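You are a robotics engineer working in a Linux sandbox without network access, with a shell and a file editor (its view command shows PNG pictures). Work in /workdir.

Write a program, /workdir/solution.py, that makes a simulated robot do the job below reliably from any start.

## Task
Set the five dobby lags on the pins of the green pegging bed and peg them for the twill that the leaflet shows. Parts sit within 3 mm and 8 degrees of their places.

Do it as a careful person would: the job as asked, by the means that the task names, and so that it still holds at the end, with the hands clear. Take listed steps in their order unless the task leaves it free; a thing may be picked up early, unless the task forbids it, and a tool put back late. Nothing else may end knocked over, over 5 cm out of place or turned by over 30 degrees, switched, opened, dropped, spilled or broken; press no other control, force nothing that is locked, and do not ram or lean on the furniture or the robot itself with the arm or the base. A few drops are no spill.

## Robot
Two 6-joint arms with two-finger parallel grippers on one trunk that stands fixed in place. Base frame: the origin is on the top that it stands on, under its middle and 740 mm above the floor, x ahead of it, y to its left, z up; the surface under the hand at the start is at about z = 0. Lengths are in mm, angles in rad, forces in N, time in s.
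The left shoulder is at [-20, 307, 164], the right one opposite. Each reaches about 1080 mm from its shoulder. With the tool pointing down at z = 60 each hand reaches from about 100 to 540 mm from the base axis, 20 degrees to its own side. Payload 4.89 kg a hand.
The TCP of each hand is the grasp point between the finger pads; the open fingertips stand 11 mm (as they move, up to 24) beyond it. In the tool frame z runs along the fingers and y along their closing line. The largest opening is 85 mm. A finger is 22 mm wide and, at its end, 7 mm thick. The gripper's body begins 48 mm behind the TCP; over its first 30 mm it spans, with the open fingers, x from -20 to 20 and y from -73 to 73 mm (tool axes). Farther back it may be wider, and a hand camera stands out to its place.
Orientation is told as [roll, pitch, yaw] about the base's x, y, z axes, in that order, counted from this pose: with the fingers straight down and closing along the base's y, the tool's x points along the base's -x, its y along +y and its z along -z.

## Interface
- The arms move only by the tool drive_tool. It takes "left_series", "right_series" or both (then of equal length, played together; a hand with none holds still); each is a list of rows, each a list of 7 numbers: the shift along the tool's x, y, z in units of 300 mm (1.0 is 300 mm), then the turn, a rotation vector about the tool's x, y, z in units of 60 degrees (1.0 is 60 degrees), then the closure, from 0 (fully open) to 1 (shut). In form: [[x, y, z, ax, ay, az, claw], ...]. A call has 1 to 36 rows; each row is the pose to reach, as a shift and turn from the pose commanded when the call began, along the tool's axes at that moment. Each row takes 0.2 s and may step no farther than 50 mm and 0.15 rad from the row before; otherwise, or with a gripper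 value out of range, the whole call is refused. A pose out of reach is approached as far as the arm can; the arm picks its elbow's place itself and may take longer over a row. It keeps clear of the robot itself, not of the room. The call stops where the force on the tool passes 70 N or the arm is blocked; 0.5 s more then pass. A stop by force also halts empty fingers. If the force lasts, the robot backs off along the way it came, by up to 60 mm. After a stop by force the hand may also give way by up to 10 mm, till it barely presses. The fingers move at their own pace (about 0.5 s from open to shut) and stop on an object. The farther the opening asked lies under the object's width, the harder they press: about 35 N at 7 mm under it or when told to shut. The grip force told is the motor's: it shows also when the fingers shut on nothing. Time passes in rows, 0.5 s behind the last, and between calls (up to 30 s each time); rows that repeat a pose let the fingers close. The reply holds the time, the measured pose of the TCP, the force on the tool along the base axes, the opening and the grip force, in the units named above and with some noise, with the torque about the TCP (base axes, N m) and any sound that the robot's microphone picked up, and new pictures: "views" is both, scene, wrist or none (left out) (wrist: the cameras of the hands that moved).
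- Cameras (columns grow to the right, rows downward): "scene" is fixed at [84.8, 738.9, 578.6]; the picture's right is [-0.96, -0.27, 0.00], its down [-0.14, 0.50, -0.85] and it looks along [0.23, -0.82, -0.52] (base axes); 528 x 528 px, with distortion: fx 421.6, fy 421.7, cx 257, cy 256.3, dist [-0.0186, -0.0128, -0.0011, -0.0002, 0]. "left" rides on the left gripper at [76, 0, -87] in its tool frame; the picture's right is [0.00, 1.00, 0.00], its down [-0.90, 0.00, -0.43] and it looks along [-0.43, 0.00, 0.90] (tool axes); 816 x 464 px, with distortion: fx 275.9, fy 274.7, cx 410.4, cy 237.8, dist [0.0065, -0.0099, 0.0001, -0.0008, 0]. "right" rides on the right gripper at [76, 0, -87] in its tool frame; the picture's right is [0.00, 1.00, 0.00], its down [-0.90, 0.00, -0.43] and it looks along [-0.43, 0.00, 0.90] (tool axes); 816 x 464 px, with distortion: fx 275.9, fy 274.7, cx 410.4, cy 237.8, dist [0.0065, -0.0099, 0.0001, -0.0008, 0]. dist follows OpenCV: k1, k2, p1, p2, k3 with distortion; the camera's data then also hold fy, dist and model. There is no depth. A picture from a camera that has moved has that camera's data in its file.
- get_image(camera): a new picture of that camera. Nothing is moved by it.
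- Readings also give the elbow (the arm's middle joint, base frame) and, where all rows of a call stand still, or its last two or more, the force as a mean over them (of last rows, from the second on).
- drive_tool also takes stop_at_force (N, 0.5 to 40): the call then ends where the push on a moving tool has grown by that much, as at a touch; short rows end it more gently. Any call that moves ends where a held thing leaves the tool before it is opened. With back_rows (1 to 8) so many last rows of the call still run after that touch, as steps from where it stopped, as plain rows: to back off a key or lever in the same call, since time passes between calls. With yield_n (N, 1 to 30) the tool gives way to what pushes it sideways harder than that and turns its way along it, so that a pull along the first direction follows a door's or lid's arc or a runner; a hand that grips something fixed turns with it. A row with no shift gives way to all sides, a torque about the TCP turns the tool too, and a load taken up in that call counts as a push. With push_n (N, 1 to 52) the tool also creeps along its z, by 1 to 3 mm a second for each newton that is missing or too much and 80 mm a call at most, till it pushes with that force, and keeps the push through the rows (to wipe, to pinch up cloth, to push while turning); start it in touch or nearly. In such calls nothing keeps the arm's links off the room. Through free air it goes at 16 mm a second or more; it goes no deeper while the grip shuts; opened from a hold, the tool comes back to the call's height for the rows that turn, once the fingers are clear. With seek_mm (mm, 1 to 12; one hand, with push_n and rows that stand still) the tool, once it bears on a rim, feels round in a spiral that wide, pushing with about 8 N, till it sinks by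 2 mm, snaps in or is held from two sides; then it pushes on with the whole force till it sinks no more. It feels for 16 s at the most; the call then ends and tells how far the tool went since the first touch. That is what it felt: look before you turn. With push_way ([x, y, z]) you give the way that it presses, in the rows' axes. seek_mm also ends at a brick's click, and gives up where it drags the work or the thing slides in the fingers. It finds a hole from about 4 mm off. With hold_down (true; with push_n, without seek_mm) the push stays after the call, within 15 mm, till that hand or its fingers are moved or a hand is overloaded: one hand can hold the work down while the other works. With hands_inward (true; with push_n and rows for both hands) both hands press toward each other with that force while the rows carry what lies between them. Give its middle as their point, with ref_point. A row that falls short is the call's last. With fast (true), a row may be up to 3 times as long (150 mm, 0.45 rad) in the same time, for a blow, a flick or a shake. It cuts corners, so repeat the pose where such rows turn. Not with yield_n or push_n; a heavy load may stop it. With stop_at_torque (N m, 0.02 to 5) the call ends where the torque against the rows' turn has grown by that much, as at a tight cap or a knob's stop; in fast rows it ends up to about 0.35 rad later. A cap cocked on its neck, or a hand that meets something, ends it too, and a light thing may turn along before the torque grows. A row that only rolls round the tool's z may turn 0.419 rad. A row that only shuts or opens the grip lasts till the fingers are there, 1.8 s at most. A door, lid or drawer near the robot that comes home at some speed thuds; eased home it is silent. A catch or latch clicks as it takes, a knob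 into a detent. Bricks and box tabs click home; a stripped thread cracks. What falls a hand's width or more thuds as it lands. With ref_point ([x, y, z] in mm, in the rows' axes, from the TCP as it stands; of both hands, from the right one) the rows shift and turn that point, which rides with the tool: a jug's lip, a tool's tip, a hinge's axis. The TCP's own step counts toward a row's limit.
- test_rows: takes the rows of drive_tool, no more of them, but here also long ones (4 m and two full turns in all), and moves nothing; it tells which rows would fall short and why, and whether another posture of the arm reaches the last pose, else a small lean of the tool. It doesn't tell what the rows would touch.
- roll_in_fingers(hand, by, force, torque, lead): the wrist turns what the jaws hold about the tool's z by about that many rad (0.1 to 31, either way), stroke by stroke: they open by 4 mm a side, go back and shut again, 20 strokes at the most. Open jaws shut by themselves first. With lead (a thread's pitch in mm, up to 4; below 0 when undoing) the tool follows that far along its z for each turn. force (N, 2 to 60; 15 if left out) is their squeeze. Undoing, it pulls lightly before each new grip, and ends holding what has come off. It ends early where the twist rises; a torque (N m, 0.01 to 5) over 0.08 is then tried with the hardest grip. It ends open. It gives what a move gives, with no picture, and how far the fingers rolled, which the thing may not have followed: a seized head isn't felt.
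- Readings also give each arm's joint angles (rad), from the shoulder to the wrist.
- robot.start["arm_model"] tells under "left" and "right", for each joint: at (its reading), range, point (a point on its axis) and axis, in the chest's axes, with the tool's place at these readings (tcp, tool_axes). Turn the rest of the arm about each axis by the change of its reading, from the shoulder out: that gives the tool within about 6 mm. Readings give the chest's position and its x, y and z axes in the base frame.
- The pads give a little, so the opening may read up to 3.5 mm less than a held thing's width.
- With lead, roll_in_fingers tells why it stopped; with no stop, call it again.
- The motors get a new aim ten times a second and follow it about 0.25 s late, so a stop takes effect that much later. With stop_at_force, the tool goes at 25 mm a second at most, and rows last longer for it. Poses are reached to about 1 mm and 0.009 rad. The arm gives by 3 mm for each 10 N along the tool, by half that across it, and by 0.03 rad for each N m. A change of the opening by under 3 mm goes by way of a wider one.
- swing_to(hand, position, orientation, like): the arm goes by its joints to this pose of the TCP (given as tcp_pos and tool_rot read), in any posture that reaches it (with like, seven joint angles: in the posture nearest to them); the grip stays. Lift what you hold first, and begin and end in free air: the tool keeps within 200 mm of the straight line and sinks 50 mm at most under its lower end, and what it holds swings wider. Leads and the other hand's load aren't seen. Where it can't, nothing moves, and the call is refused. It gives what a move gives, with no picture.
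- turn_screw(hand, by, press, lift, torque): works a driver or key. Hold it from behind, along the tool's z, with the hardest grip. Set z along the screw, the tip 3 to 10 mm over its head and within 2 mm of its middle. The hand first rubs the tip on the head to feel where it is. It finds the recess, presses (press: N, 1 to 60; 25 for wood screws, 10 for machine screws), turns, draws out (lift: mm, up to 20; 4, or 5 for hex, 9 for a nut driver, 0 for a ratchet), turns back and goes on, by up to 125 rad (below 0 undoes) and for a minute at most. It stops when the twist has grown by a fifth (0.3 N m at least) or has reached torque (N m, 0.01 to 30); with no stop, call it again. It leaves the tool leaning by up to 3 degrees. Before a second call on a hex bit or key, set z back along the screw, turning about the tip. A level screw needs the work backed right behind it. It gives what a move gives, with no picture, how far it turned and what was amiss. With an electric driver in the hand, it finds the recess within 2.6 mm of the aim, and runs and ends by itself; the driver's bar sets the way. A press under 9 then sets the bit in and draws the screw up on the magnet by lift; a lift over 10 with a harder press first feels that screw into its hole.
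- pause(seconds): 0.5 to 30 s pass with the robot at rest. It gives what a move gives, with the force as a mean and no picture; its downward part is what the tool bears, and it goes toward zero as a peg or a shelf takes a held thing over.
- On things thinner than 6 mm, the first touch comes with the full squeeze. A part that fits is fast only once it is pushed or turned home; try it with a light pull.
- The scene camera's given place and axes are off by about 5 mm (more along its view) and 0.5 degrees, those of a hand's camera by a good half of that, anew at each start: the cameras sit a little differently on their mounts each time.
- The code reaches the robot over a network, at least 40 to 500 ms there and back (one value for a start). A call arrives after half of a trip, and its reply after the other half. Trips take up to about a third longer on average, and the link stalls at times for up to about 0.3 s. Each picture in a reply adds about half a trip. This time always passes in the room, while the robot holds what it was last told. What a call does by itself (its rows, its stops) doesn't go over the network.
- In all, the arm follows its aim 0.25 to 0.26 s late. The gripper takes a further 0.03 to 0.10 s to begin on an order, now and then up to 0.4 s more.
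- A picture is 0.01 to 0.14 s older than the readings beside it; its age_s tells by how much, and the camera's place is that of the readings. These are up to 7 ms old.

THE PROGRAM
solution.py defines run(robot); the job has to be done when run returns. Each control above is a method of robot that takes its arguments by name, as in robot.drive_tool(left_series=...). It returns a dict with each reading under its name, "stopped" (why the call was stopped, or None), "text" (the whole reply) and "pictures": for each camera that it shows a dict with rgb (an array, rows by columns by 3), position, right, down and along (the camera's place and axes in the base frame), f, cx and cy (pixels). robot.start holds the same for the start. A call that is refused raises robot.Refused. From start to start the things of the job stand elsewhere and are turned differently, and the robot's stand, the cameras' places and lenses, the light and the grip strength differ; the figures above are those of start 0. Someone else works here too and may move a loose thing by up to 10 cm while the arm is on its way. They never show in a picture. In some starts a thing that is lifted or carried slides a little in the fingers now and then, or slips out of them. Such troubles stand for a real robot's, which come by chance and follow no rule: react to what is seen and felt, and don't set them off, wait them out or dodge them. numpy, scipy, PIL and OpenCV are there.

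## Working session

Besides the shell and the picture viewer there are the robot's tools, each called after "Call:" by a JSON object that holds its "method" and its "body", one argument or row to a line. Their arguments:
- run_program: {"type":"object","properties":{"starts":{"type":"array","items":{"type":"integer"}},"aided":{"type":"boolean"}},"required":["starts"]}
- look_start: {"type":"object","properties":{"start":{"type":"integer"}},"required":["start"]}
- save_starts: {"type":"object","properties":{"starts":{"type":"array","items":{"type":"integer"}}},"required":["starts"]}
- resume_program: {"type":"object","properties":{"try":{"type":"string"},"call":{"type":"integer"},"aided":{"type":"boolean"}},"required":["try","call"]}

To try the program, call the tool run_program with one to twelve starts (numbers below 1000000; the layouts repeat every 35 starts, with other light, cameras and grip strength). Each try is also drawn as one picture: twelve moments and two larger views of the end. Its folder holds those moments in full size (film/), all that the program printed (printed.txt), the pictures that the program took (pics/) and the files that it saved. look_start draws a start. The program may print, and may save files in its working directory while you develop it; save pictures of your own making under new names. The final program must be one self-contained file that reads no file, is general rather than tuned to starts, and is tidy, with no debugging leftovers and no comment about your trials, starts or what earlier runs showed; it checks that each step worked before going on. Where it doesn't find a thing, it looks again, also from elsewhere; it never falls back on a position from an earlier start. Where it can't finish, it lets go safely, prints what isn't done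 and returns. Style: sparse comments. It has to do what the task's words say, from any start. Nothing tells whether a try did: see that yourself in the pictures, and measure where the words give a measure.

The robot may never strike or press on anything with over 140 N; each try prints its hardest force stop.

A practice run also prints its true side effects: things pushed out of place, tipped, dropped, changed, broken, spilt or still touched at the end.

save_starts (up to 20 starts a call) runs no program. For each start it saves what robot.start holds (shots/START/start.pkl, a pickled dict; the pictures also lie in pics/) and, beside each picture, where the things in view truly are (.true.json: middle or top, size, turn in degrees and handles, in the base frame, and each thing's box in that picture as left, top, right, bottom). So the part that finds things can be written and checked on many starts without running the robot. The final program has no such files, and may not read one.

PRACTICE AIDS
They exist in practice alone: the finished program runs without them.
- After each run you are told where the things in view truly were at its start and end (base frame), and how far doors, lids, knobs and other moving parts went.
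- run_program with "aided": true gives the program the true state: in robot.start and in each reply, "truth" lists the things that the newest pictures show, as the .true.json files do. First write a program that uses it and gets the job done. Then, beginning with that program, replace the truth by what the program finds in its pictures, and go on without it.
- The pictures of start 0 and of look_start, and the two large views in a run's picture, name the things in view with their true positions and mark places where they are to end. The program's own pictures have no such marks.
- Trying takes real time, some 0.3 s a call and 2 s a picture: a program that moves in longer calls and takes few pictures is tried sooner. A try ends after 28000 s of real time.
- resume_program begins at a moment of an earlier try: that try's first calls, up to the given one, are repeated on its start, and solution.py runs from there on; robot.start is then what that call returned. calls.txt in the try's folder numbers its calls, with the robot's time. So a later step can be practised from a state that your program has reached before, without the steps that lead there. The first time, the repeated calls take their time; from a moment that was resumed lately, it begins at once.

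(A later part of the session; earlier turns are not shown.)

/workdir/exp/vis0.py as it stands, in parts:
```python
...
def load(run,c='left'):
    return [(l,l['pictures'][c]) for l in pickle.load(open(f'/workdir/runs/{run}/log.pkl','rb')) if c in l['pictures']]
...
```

View /workdir/tmp/ev1.png

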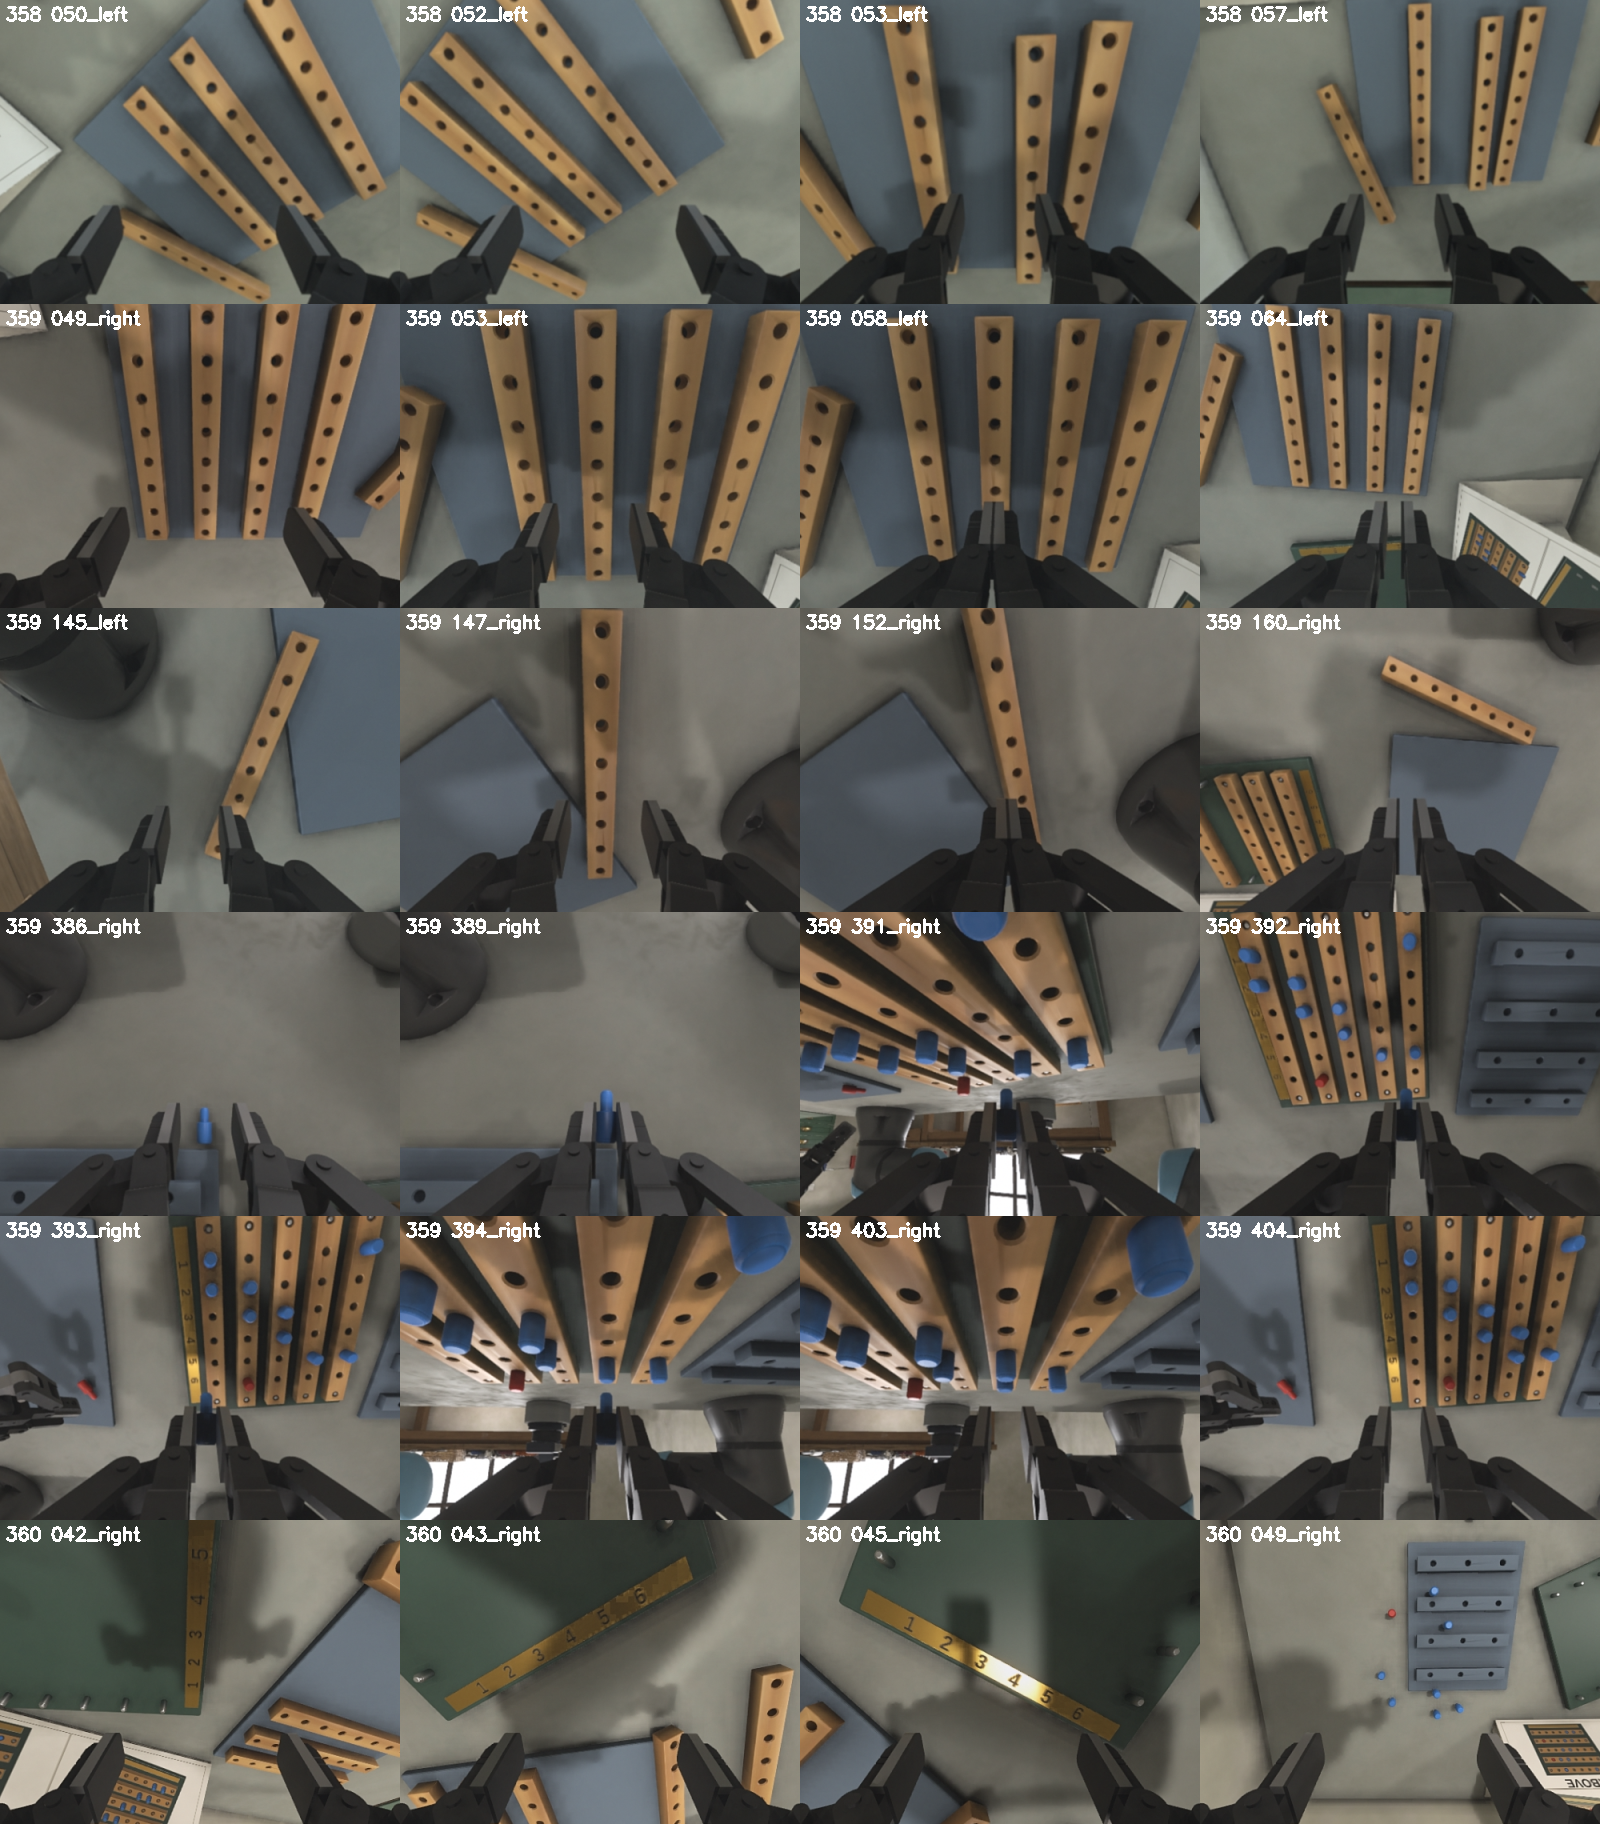

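View /workdir/tmp/ev2.png

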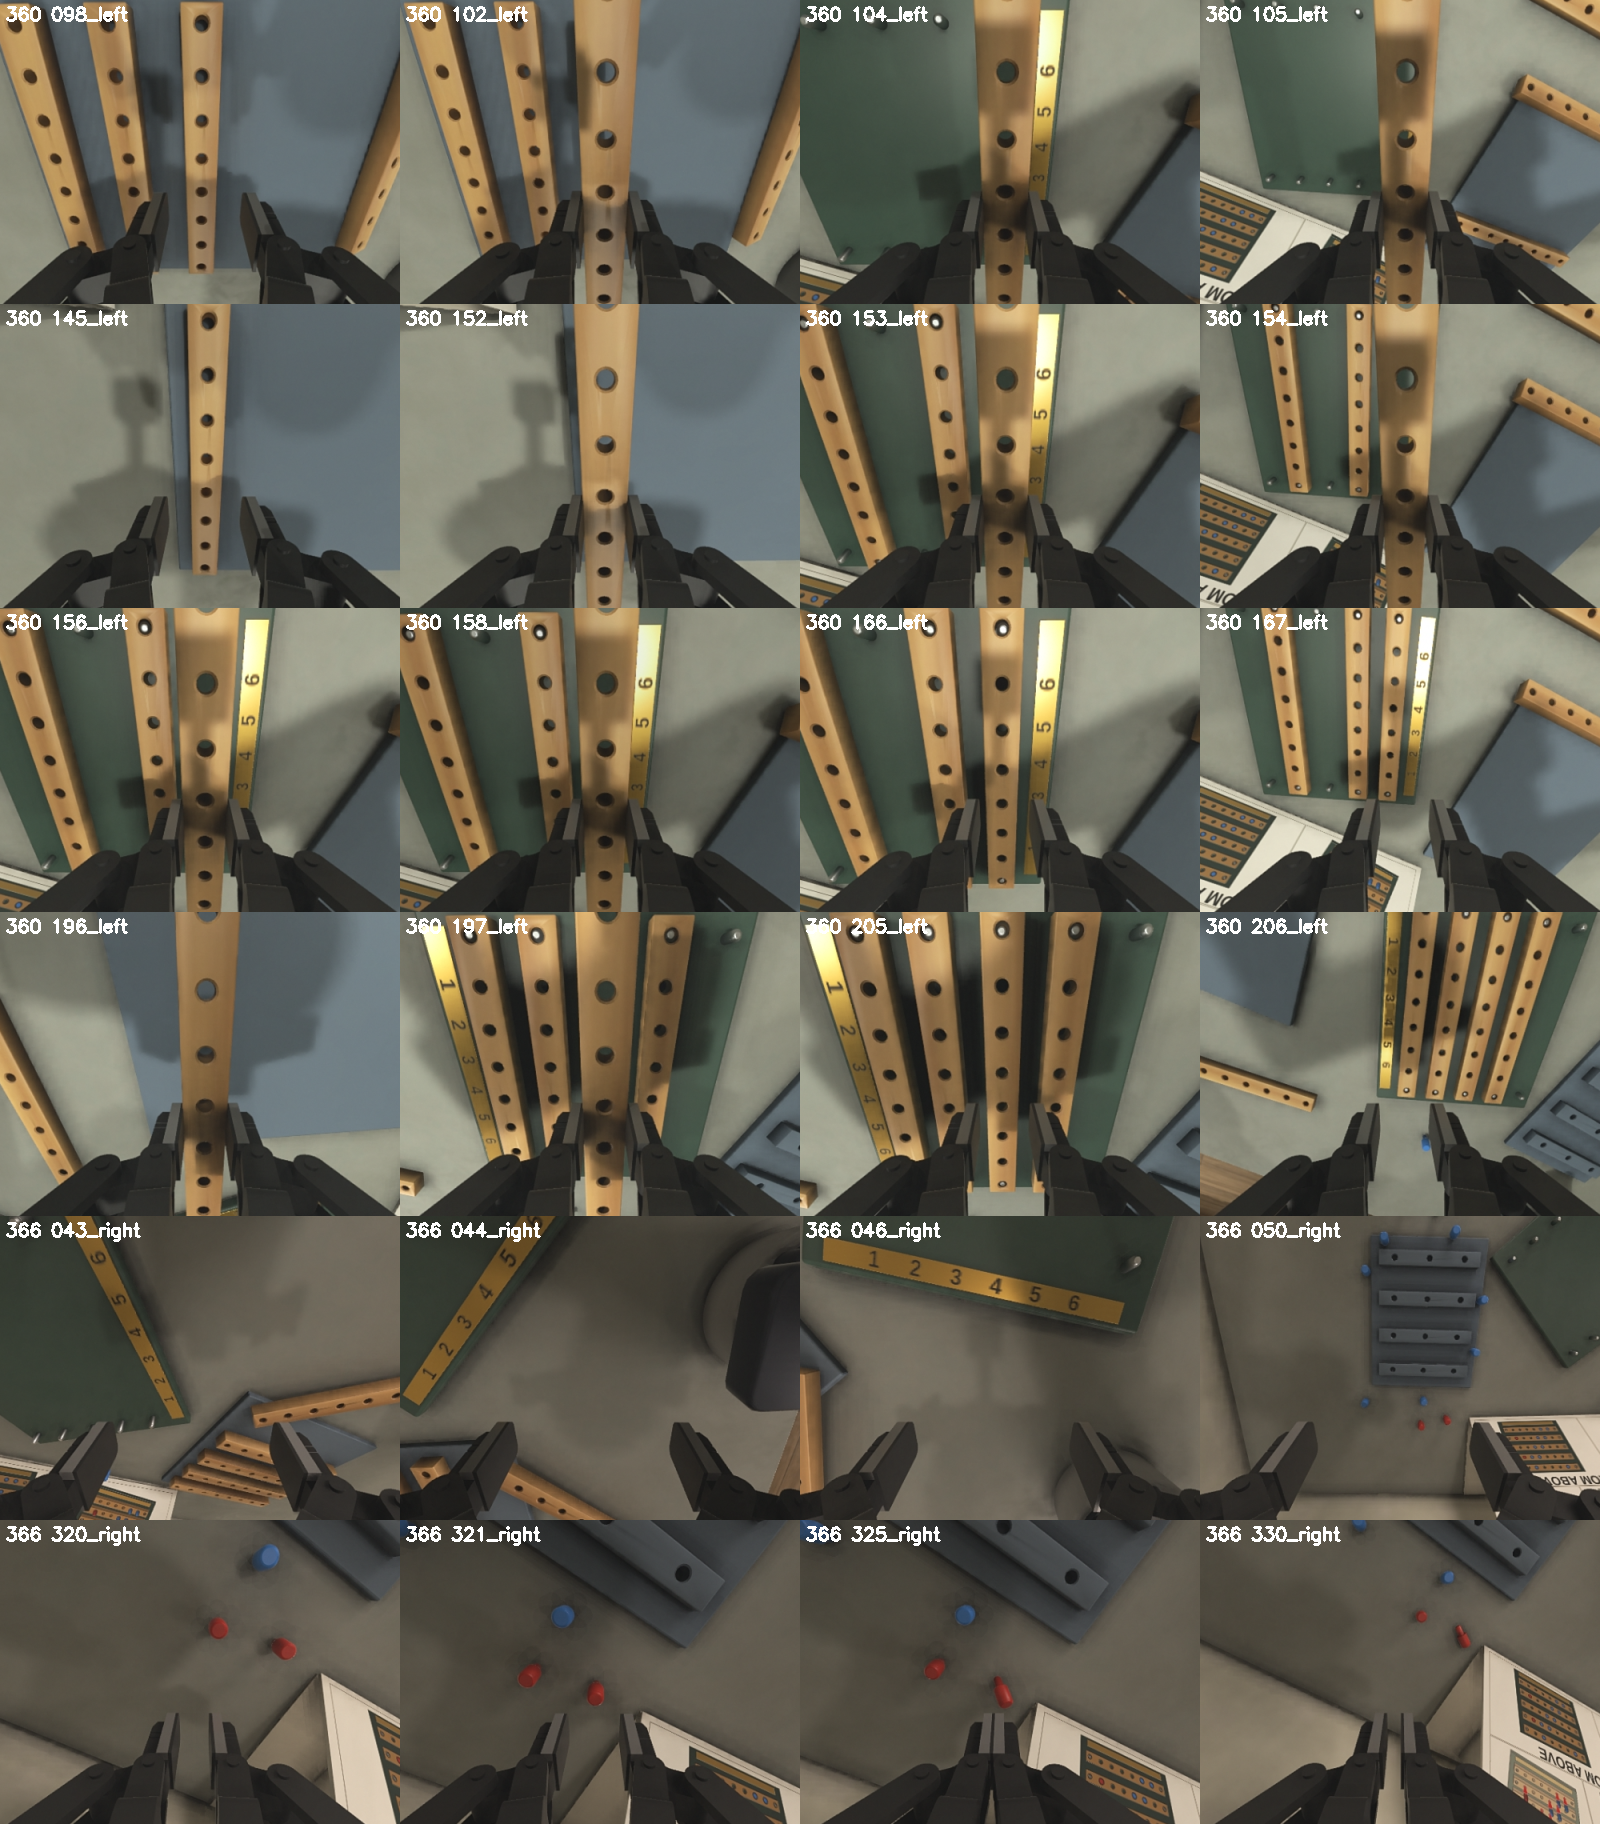

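View /workdir/tmp/ev3.png

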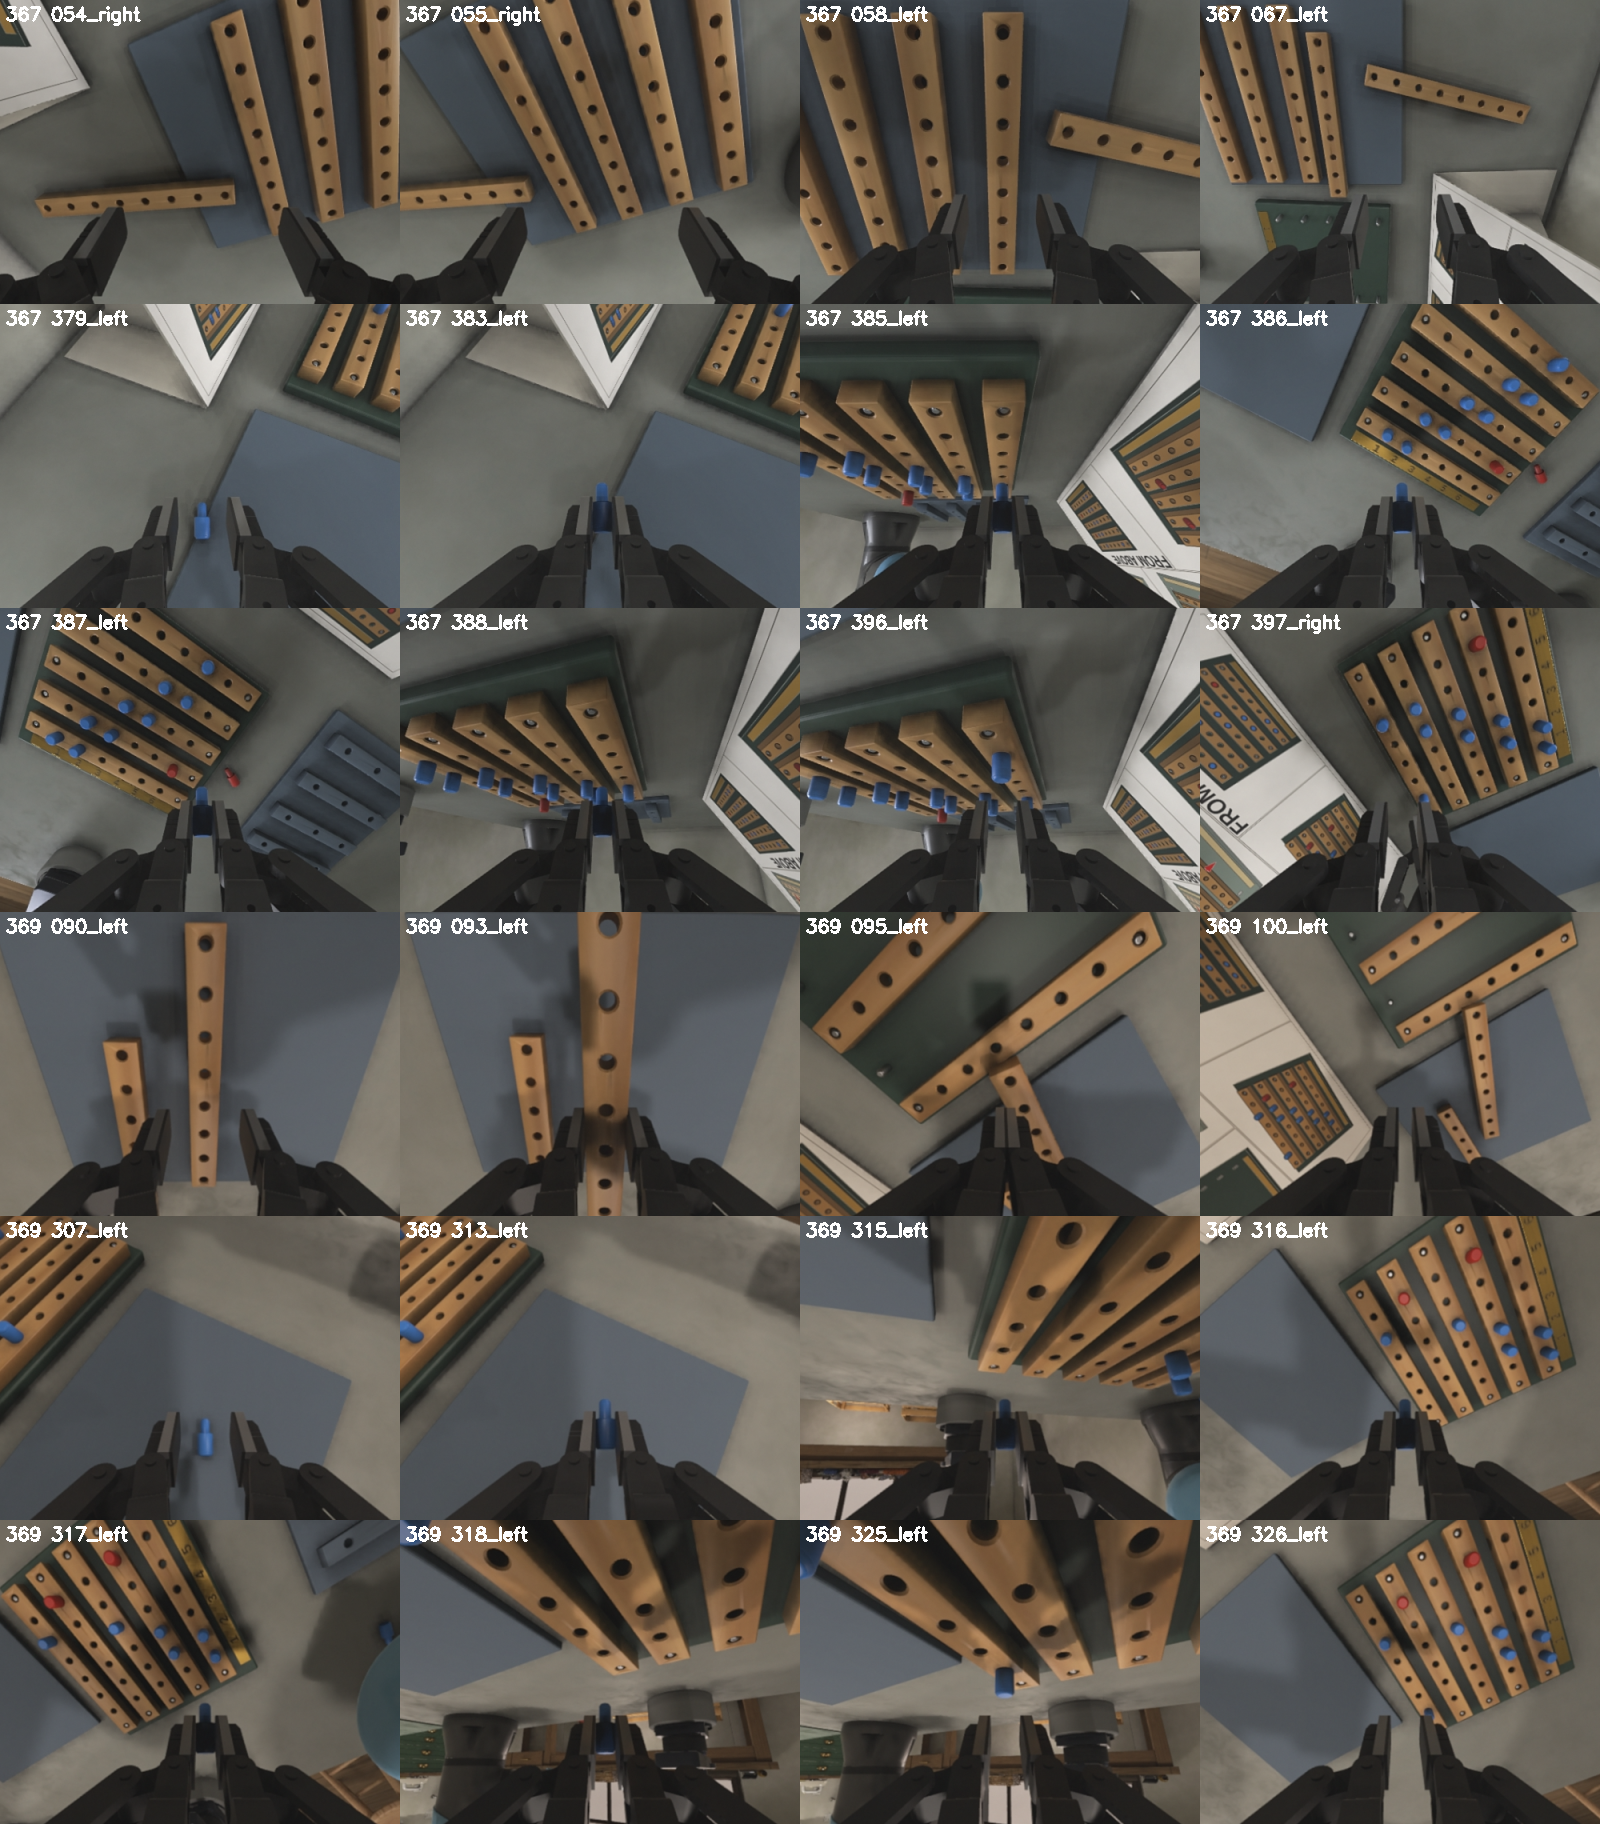

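View /workdir/tmp/ev4.png

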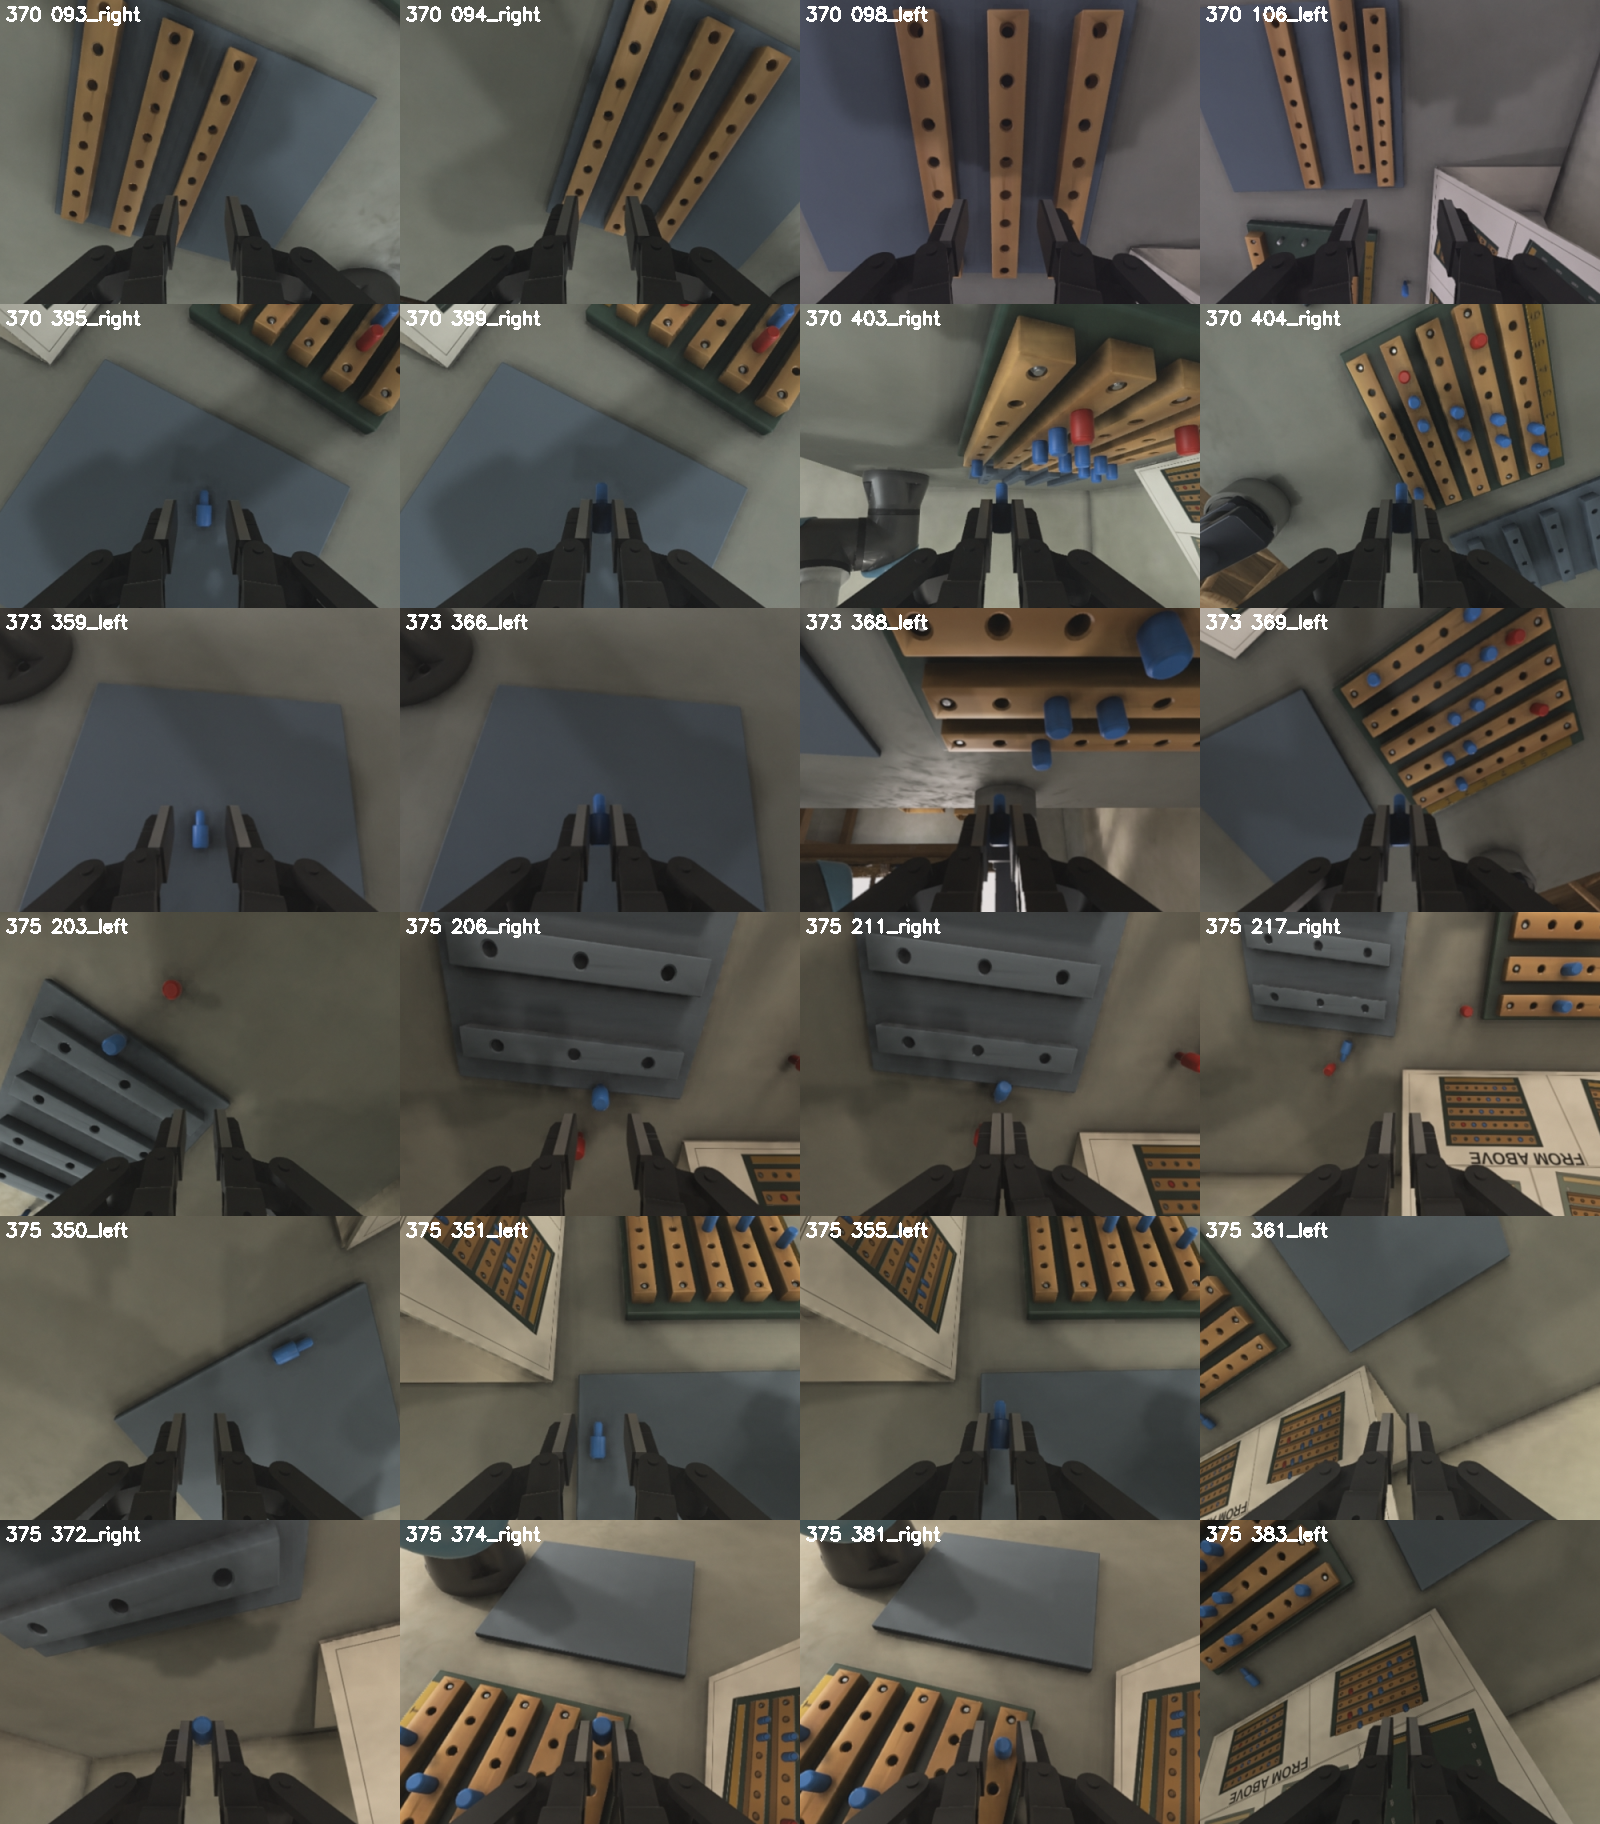

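View /workdir/tmp/ev5.png

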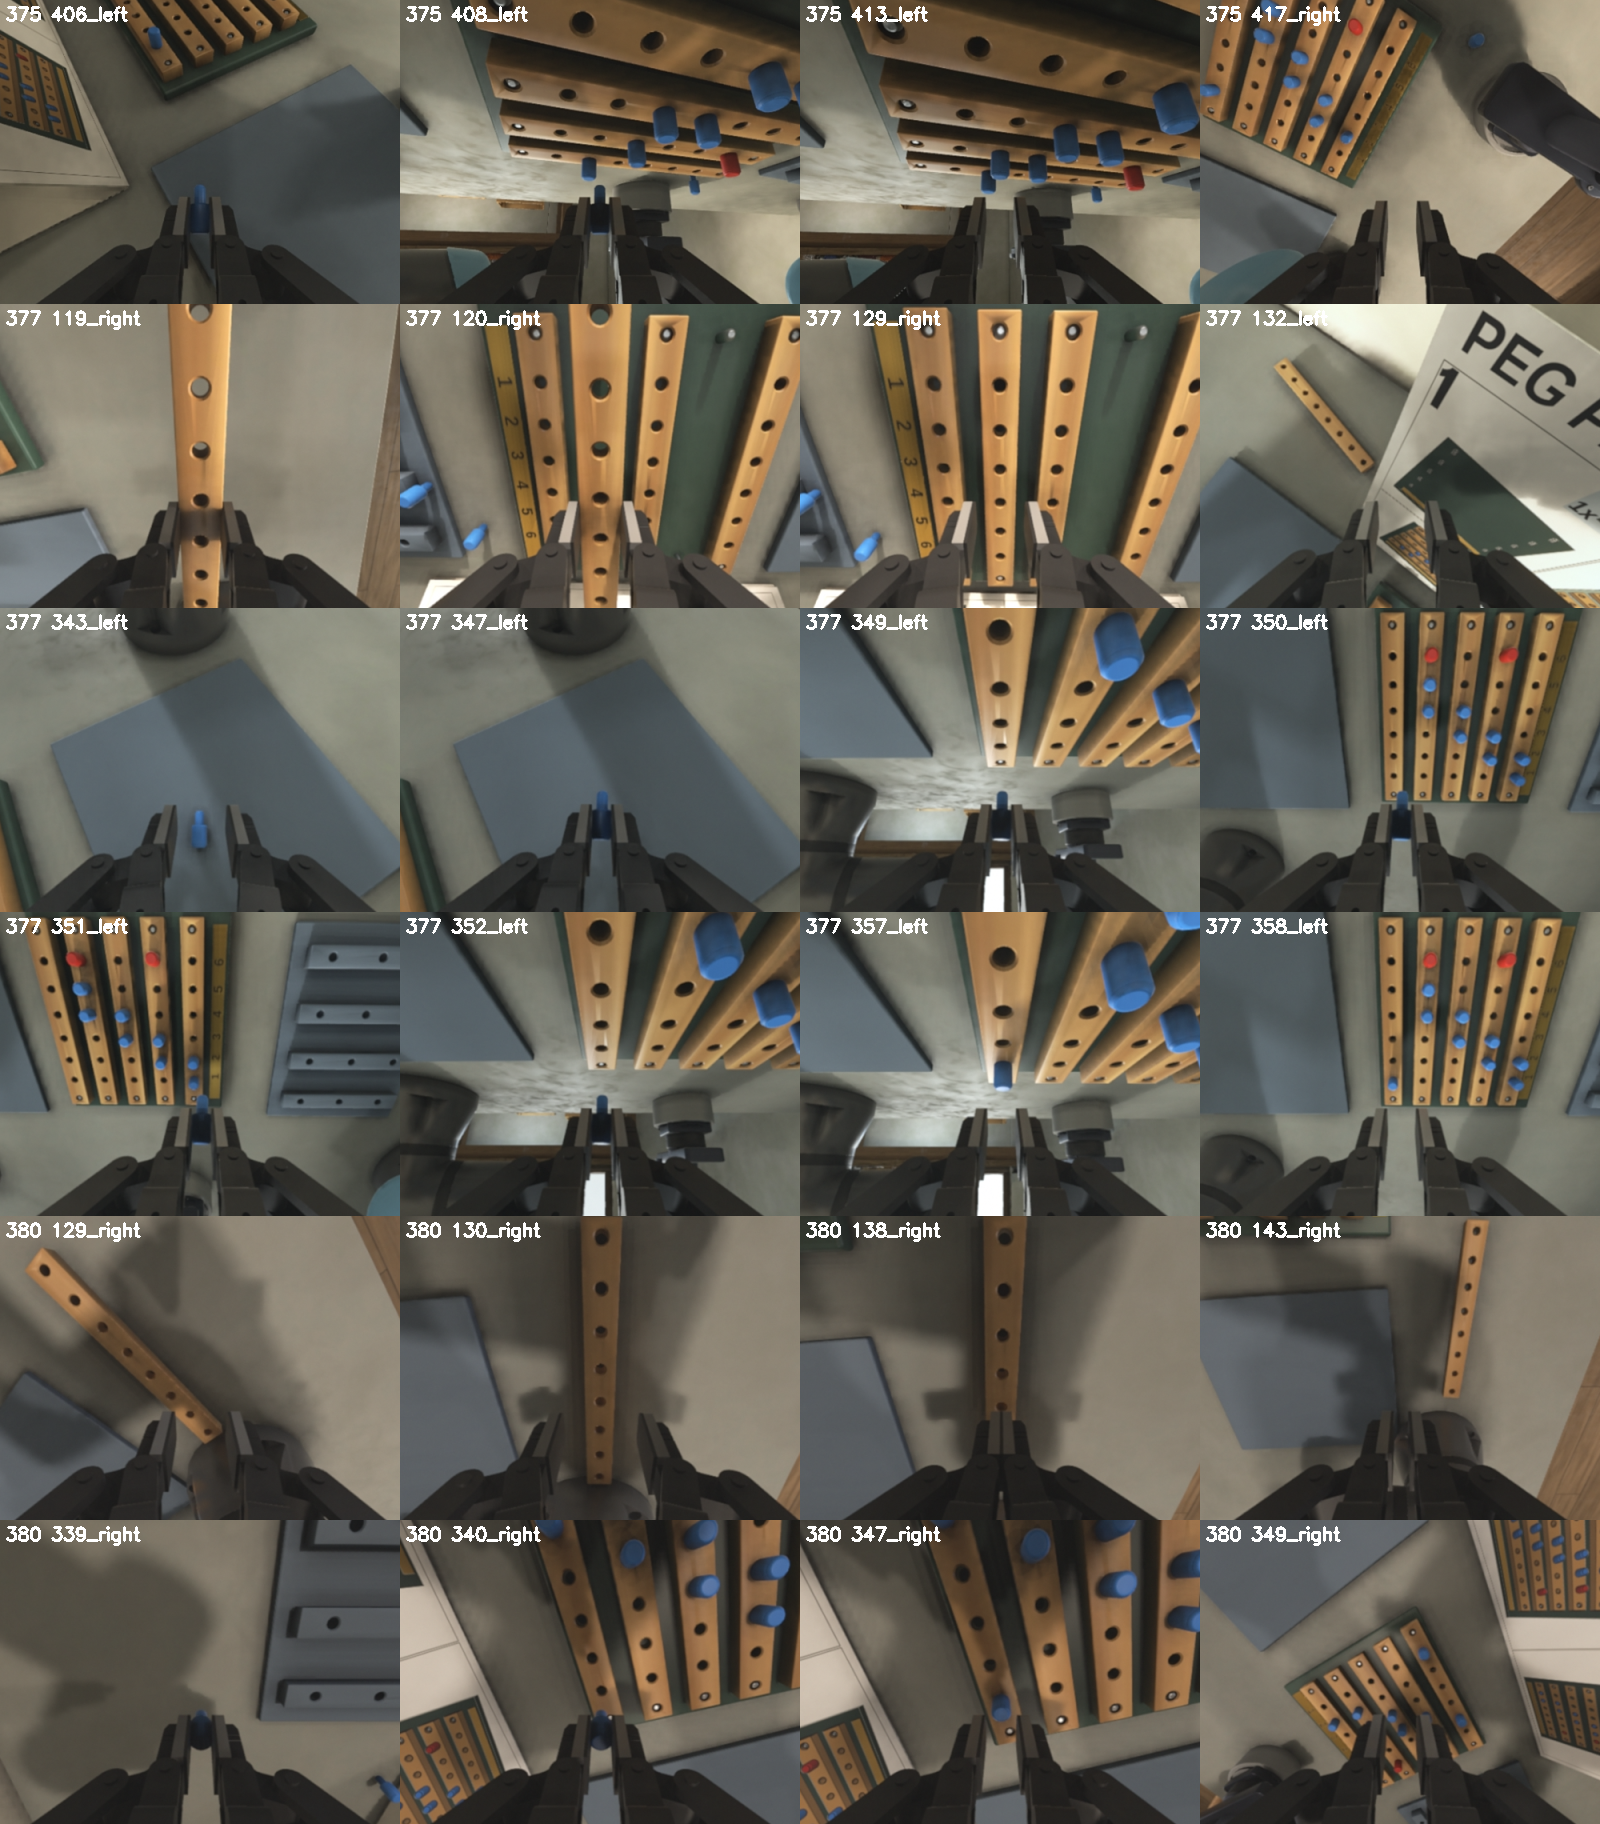

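View /workdir/tmp/ev6.png

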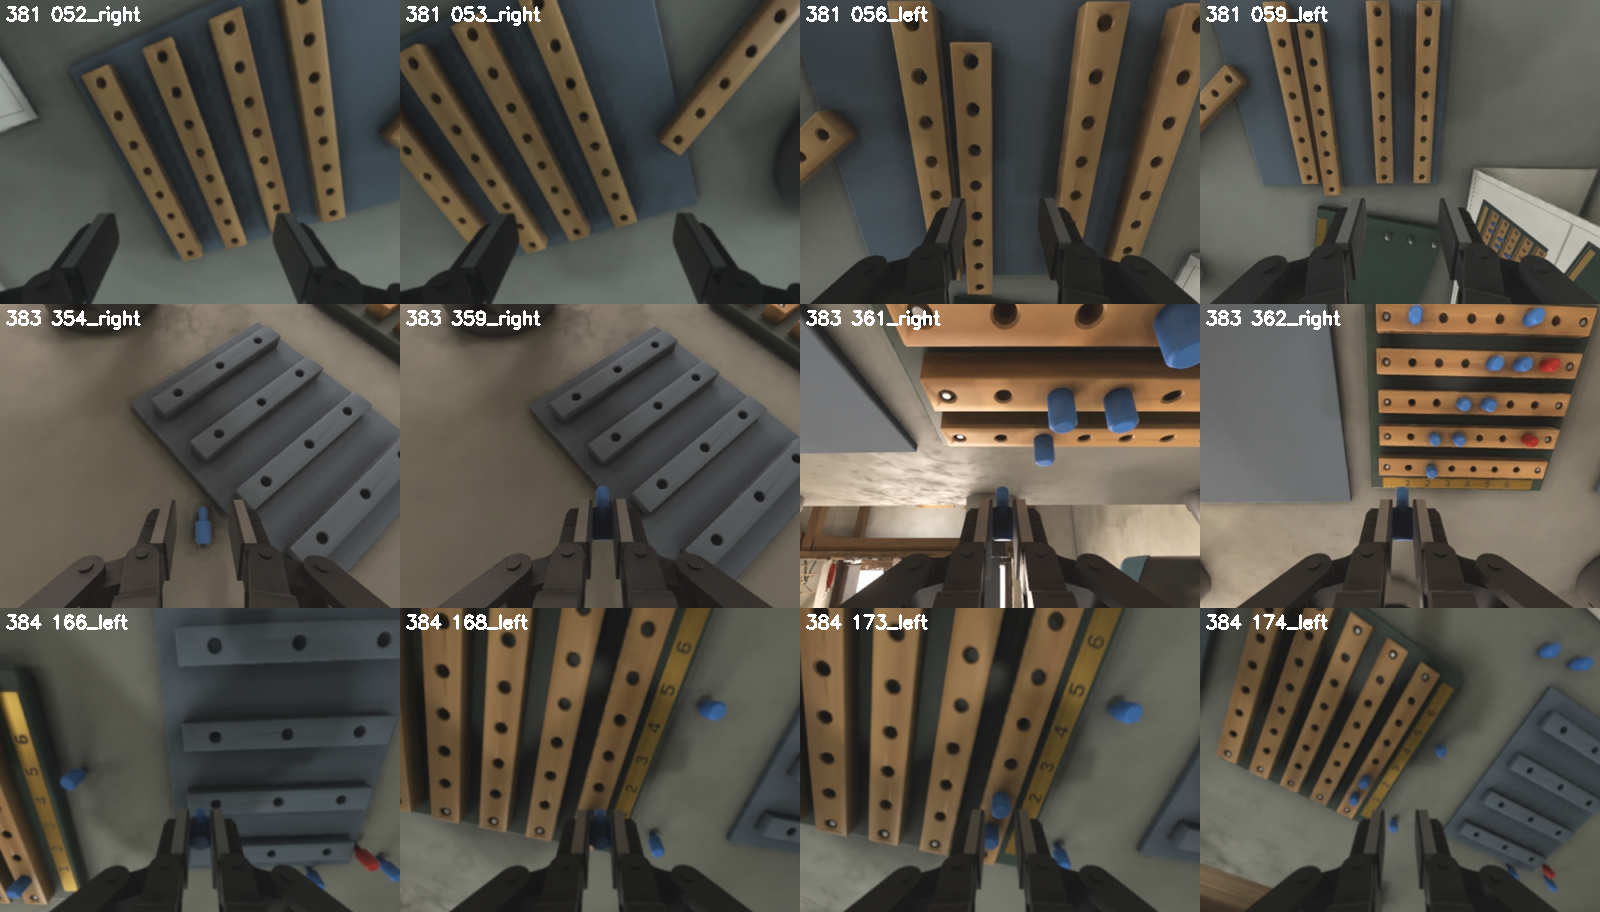

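```bash
cd /workdir && grep -l "Traceback\|Error" runs/*/printed.txt; echo ---; for r in 026_start356 027_start366; do ls runs/$r/film; sed -n 1,24p runs/$r/calls.txt | tr '\n' ';'; echo; python3 - <<E
import glob,json
for p in sorted(glob.glob('runs/$r/pics/*.json'))[:24]:
    print(p.split('/')[-1][:-5],[round(v) for v in json.load(open(p))['position']],end='; ')
print()
E
done; python3 - <<'E'
import glob,cv2,numpy as np
rows=[]
for r in ('026_start356','027_start366'):
    fs=sorted(glob.glob(f'runs/{r}/film/*.png'))[:3]
    ims=[]
    for f in fs:
        im=cv2.resize(cv2.imread(f),(528,528)); cv2.putText(im,r[-3:]+' '+f.split('/')[-1],(5,20),0,.6,(255,255,255),2); ims.append(im)
    rows.append(np.hstack(ims))
cv2.imwrite('tmp/o.png',np.vstack(rows))
E
cmp solution.py runs/028_start385/solution.py && cmp solution.py runs/026_start350/solution.py && echo same
```

```text
---
00_0s.png
01_38s.png
02_67s.png
03_107s.png
04_140s.png
05_207s.png
06_258s.png
07_366s.png
08_458s.png
09_637s.png
10_750s.png
11_879s.png
1 3.3 s drive_tool;2 5.3 s drive_tool;3 8.0 s drive_tool;4 10.0 s drive_tool;5 12.5 s drive_tool;6 15.5 s drive_tool;7 17.4 s drive_tool;8 20.1 s drive_tool;9 22.2 s drive_tool;10 25.8 s drive_tool;11 31.3 s drive_tool;12 34.0 s drive_tool;13 37.1 s drive_tool;14 40.2 s drive_tool;15 43.3 s drive_tool;16 46.4 s drive_tool;17 50.7 s drive_tool;18 54.9 s drive_tool;19 58.3 s drive_tool;20 62.6 s drive_tool;21 66.8 s drive_tool;22 68.3 s drive_tool;23 72.5 s drive_tool;24 76.6 s drive_tool;
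000_left [485, 26, 391]; 000_right [219, -611, 421]; 000_scene [89, 742, 680]; 001_right [408, -400, 376]; 002_right [339, -381, 360]; 004_right [237, -129, 360]; 005_right [364, -110, 363]; 008_left [407, 401, 376]; 009_left [340, 379, 361]; 010_left [239, 128, 362]; 012_left [364, 110, 363]; 017_left [259, -6, 181]; 018_left [229, -8, 182]; 020_left [194, -42, 242]; 021_left [163, -64, 177]; 023_left [197, -62, 183]; 027_left [246, -40, 181]; 035_right [258, -5, 183]; 039_right [228, -7, 180]; 041_right [191, -41, 242]; 042_right [163, -64, 176]; 044_right [197, -63, 182]; 045_right [244, -39, 180]; 050_right [368, -399, 416]; 
00_0s.png
01_41s.png
02_68s.png
03_107s.png
04_160s.png
05_202s.png
06_285s.png
07_356s.png
08_496s.png
09_685s.png
10_765s.png
11_853s.png
1 2.5 s drive_tool;2 4.1 s drive_tool;3 6.6 s drive_tool;4 8.5 s drive_tool;5 11.5 s drive_tool;6 14.4 s drive_tool;7 16.1 s drive_tool;8 18.6 s drive_tool;9 20.4 s drive_tool;10 23.9 s drive_tool;11 29.2 s drive_tool;12 31.9 s drive_tool;13 34.8 s drive_tool;14 37.7 s drive_tool;15 40.6 s drive_tool;16 43.4 s drive_tool;17 47.5 s drive_tool;18 51.5 s drive_tool;19 54.8 s drive_tool;20 58.9 s drive_tool;21 62.9 s drive_tool;22 64.2 s drive_tool;23 68.2 s drive_tool;24 72.1 s drive_tool;
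000_left [485, 10, 429]; 000_right [405, -450, 428]; 000_scene [103, -11, 1118]; 001_right [409, -402, 378]; 002_right [338, -382, 359]; 003_right [238, -129, 360]; 005_right [364, -111, 362]; 007_left [408, 399, 376]; 009_left [339, 380, 362]; 010_left [239, 129, 362]; 011_left [365, 112, 363]; 016_left [192, 28, 184]; 017_left [164, 30, 180]; 019_left [128, -3, 242]; 020_left [99, -28, 175]; 022_left [133, -26, 182]; 026_left [180, -4, 181]; 035_right [194, 32, 183]; 040_right [164, 28, 180]; 041_right [127, -5, 240]; 043_right [99, -28, 177]; 044_right [132, -26, 182]; 046_right [180, -4, 181]; 050_right [368, -400, 415]; 
same
```

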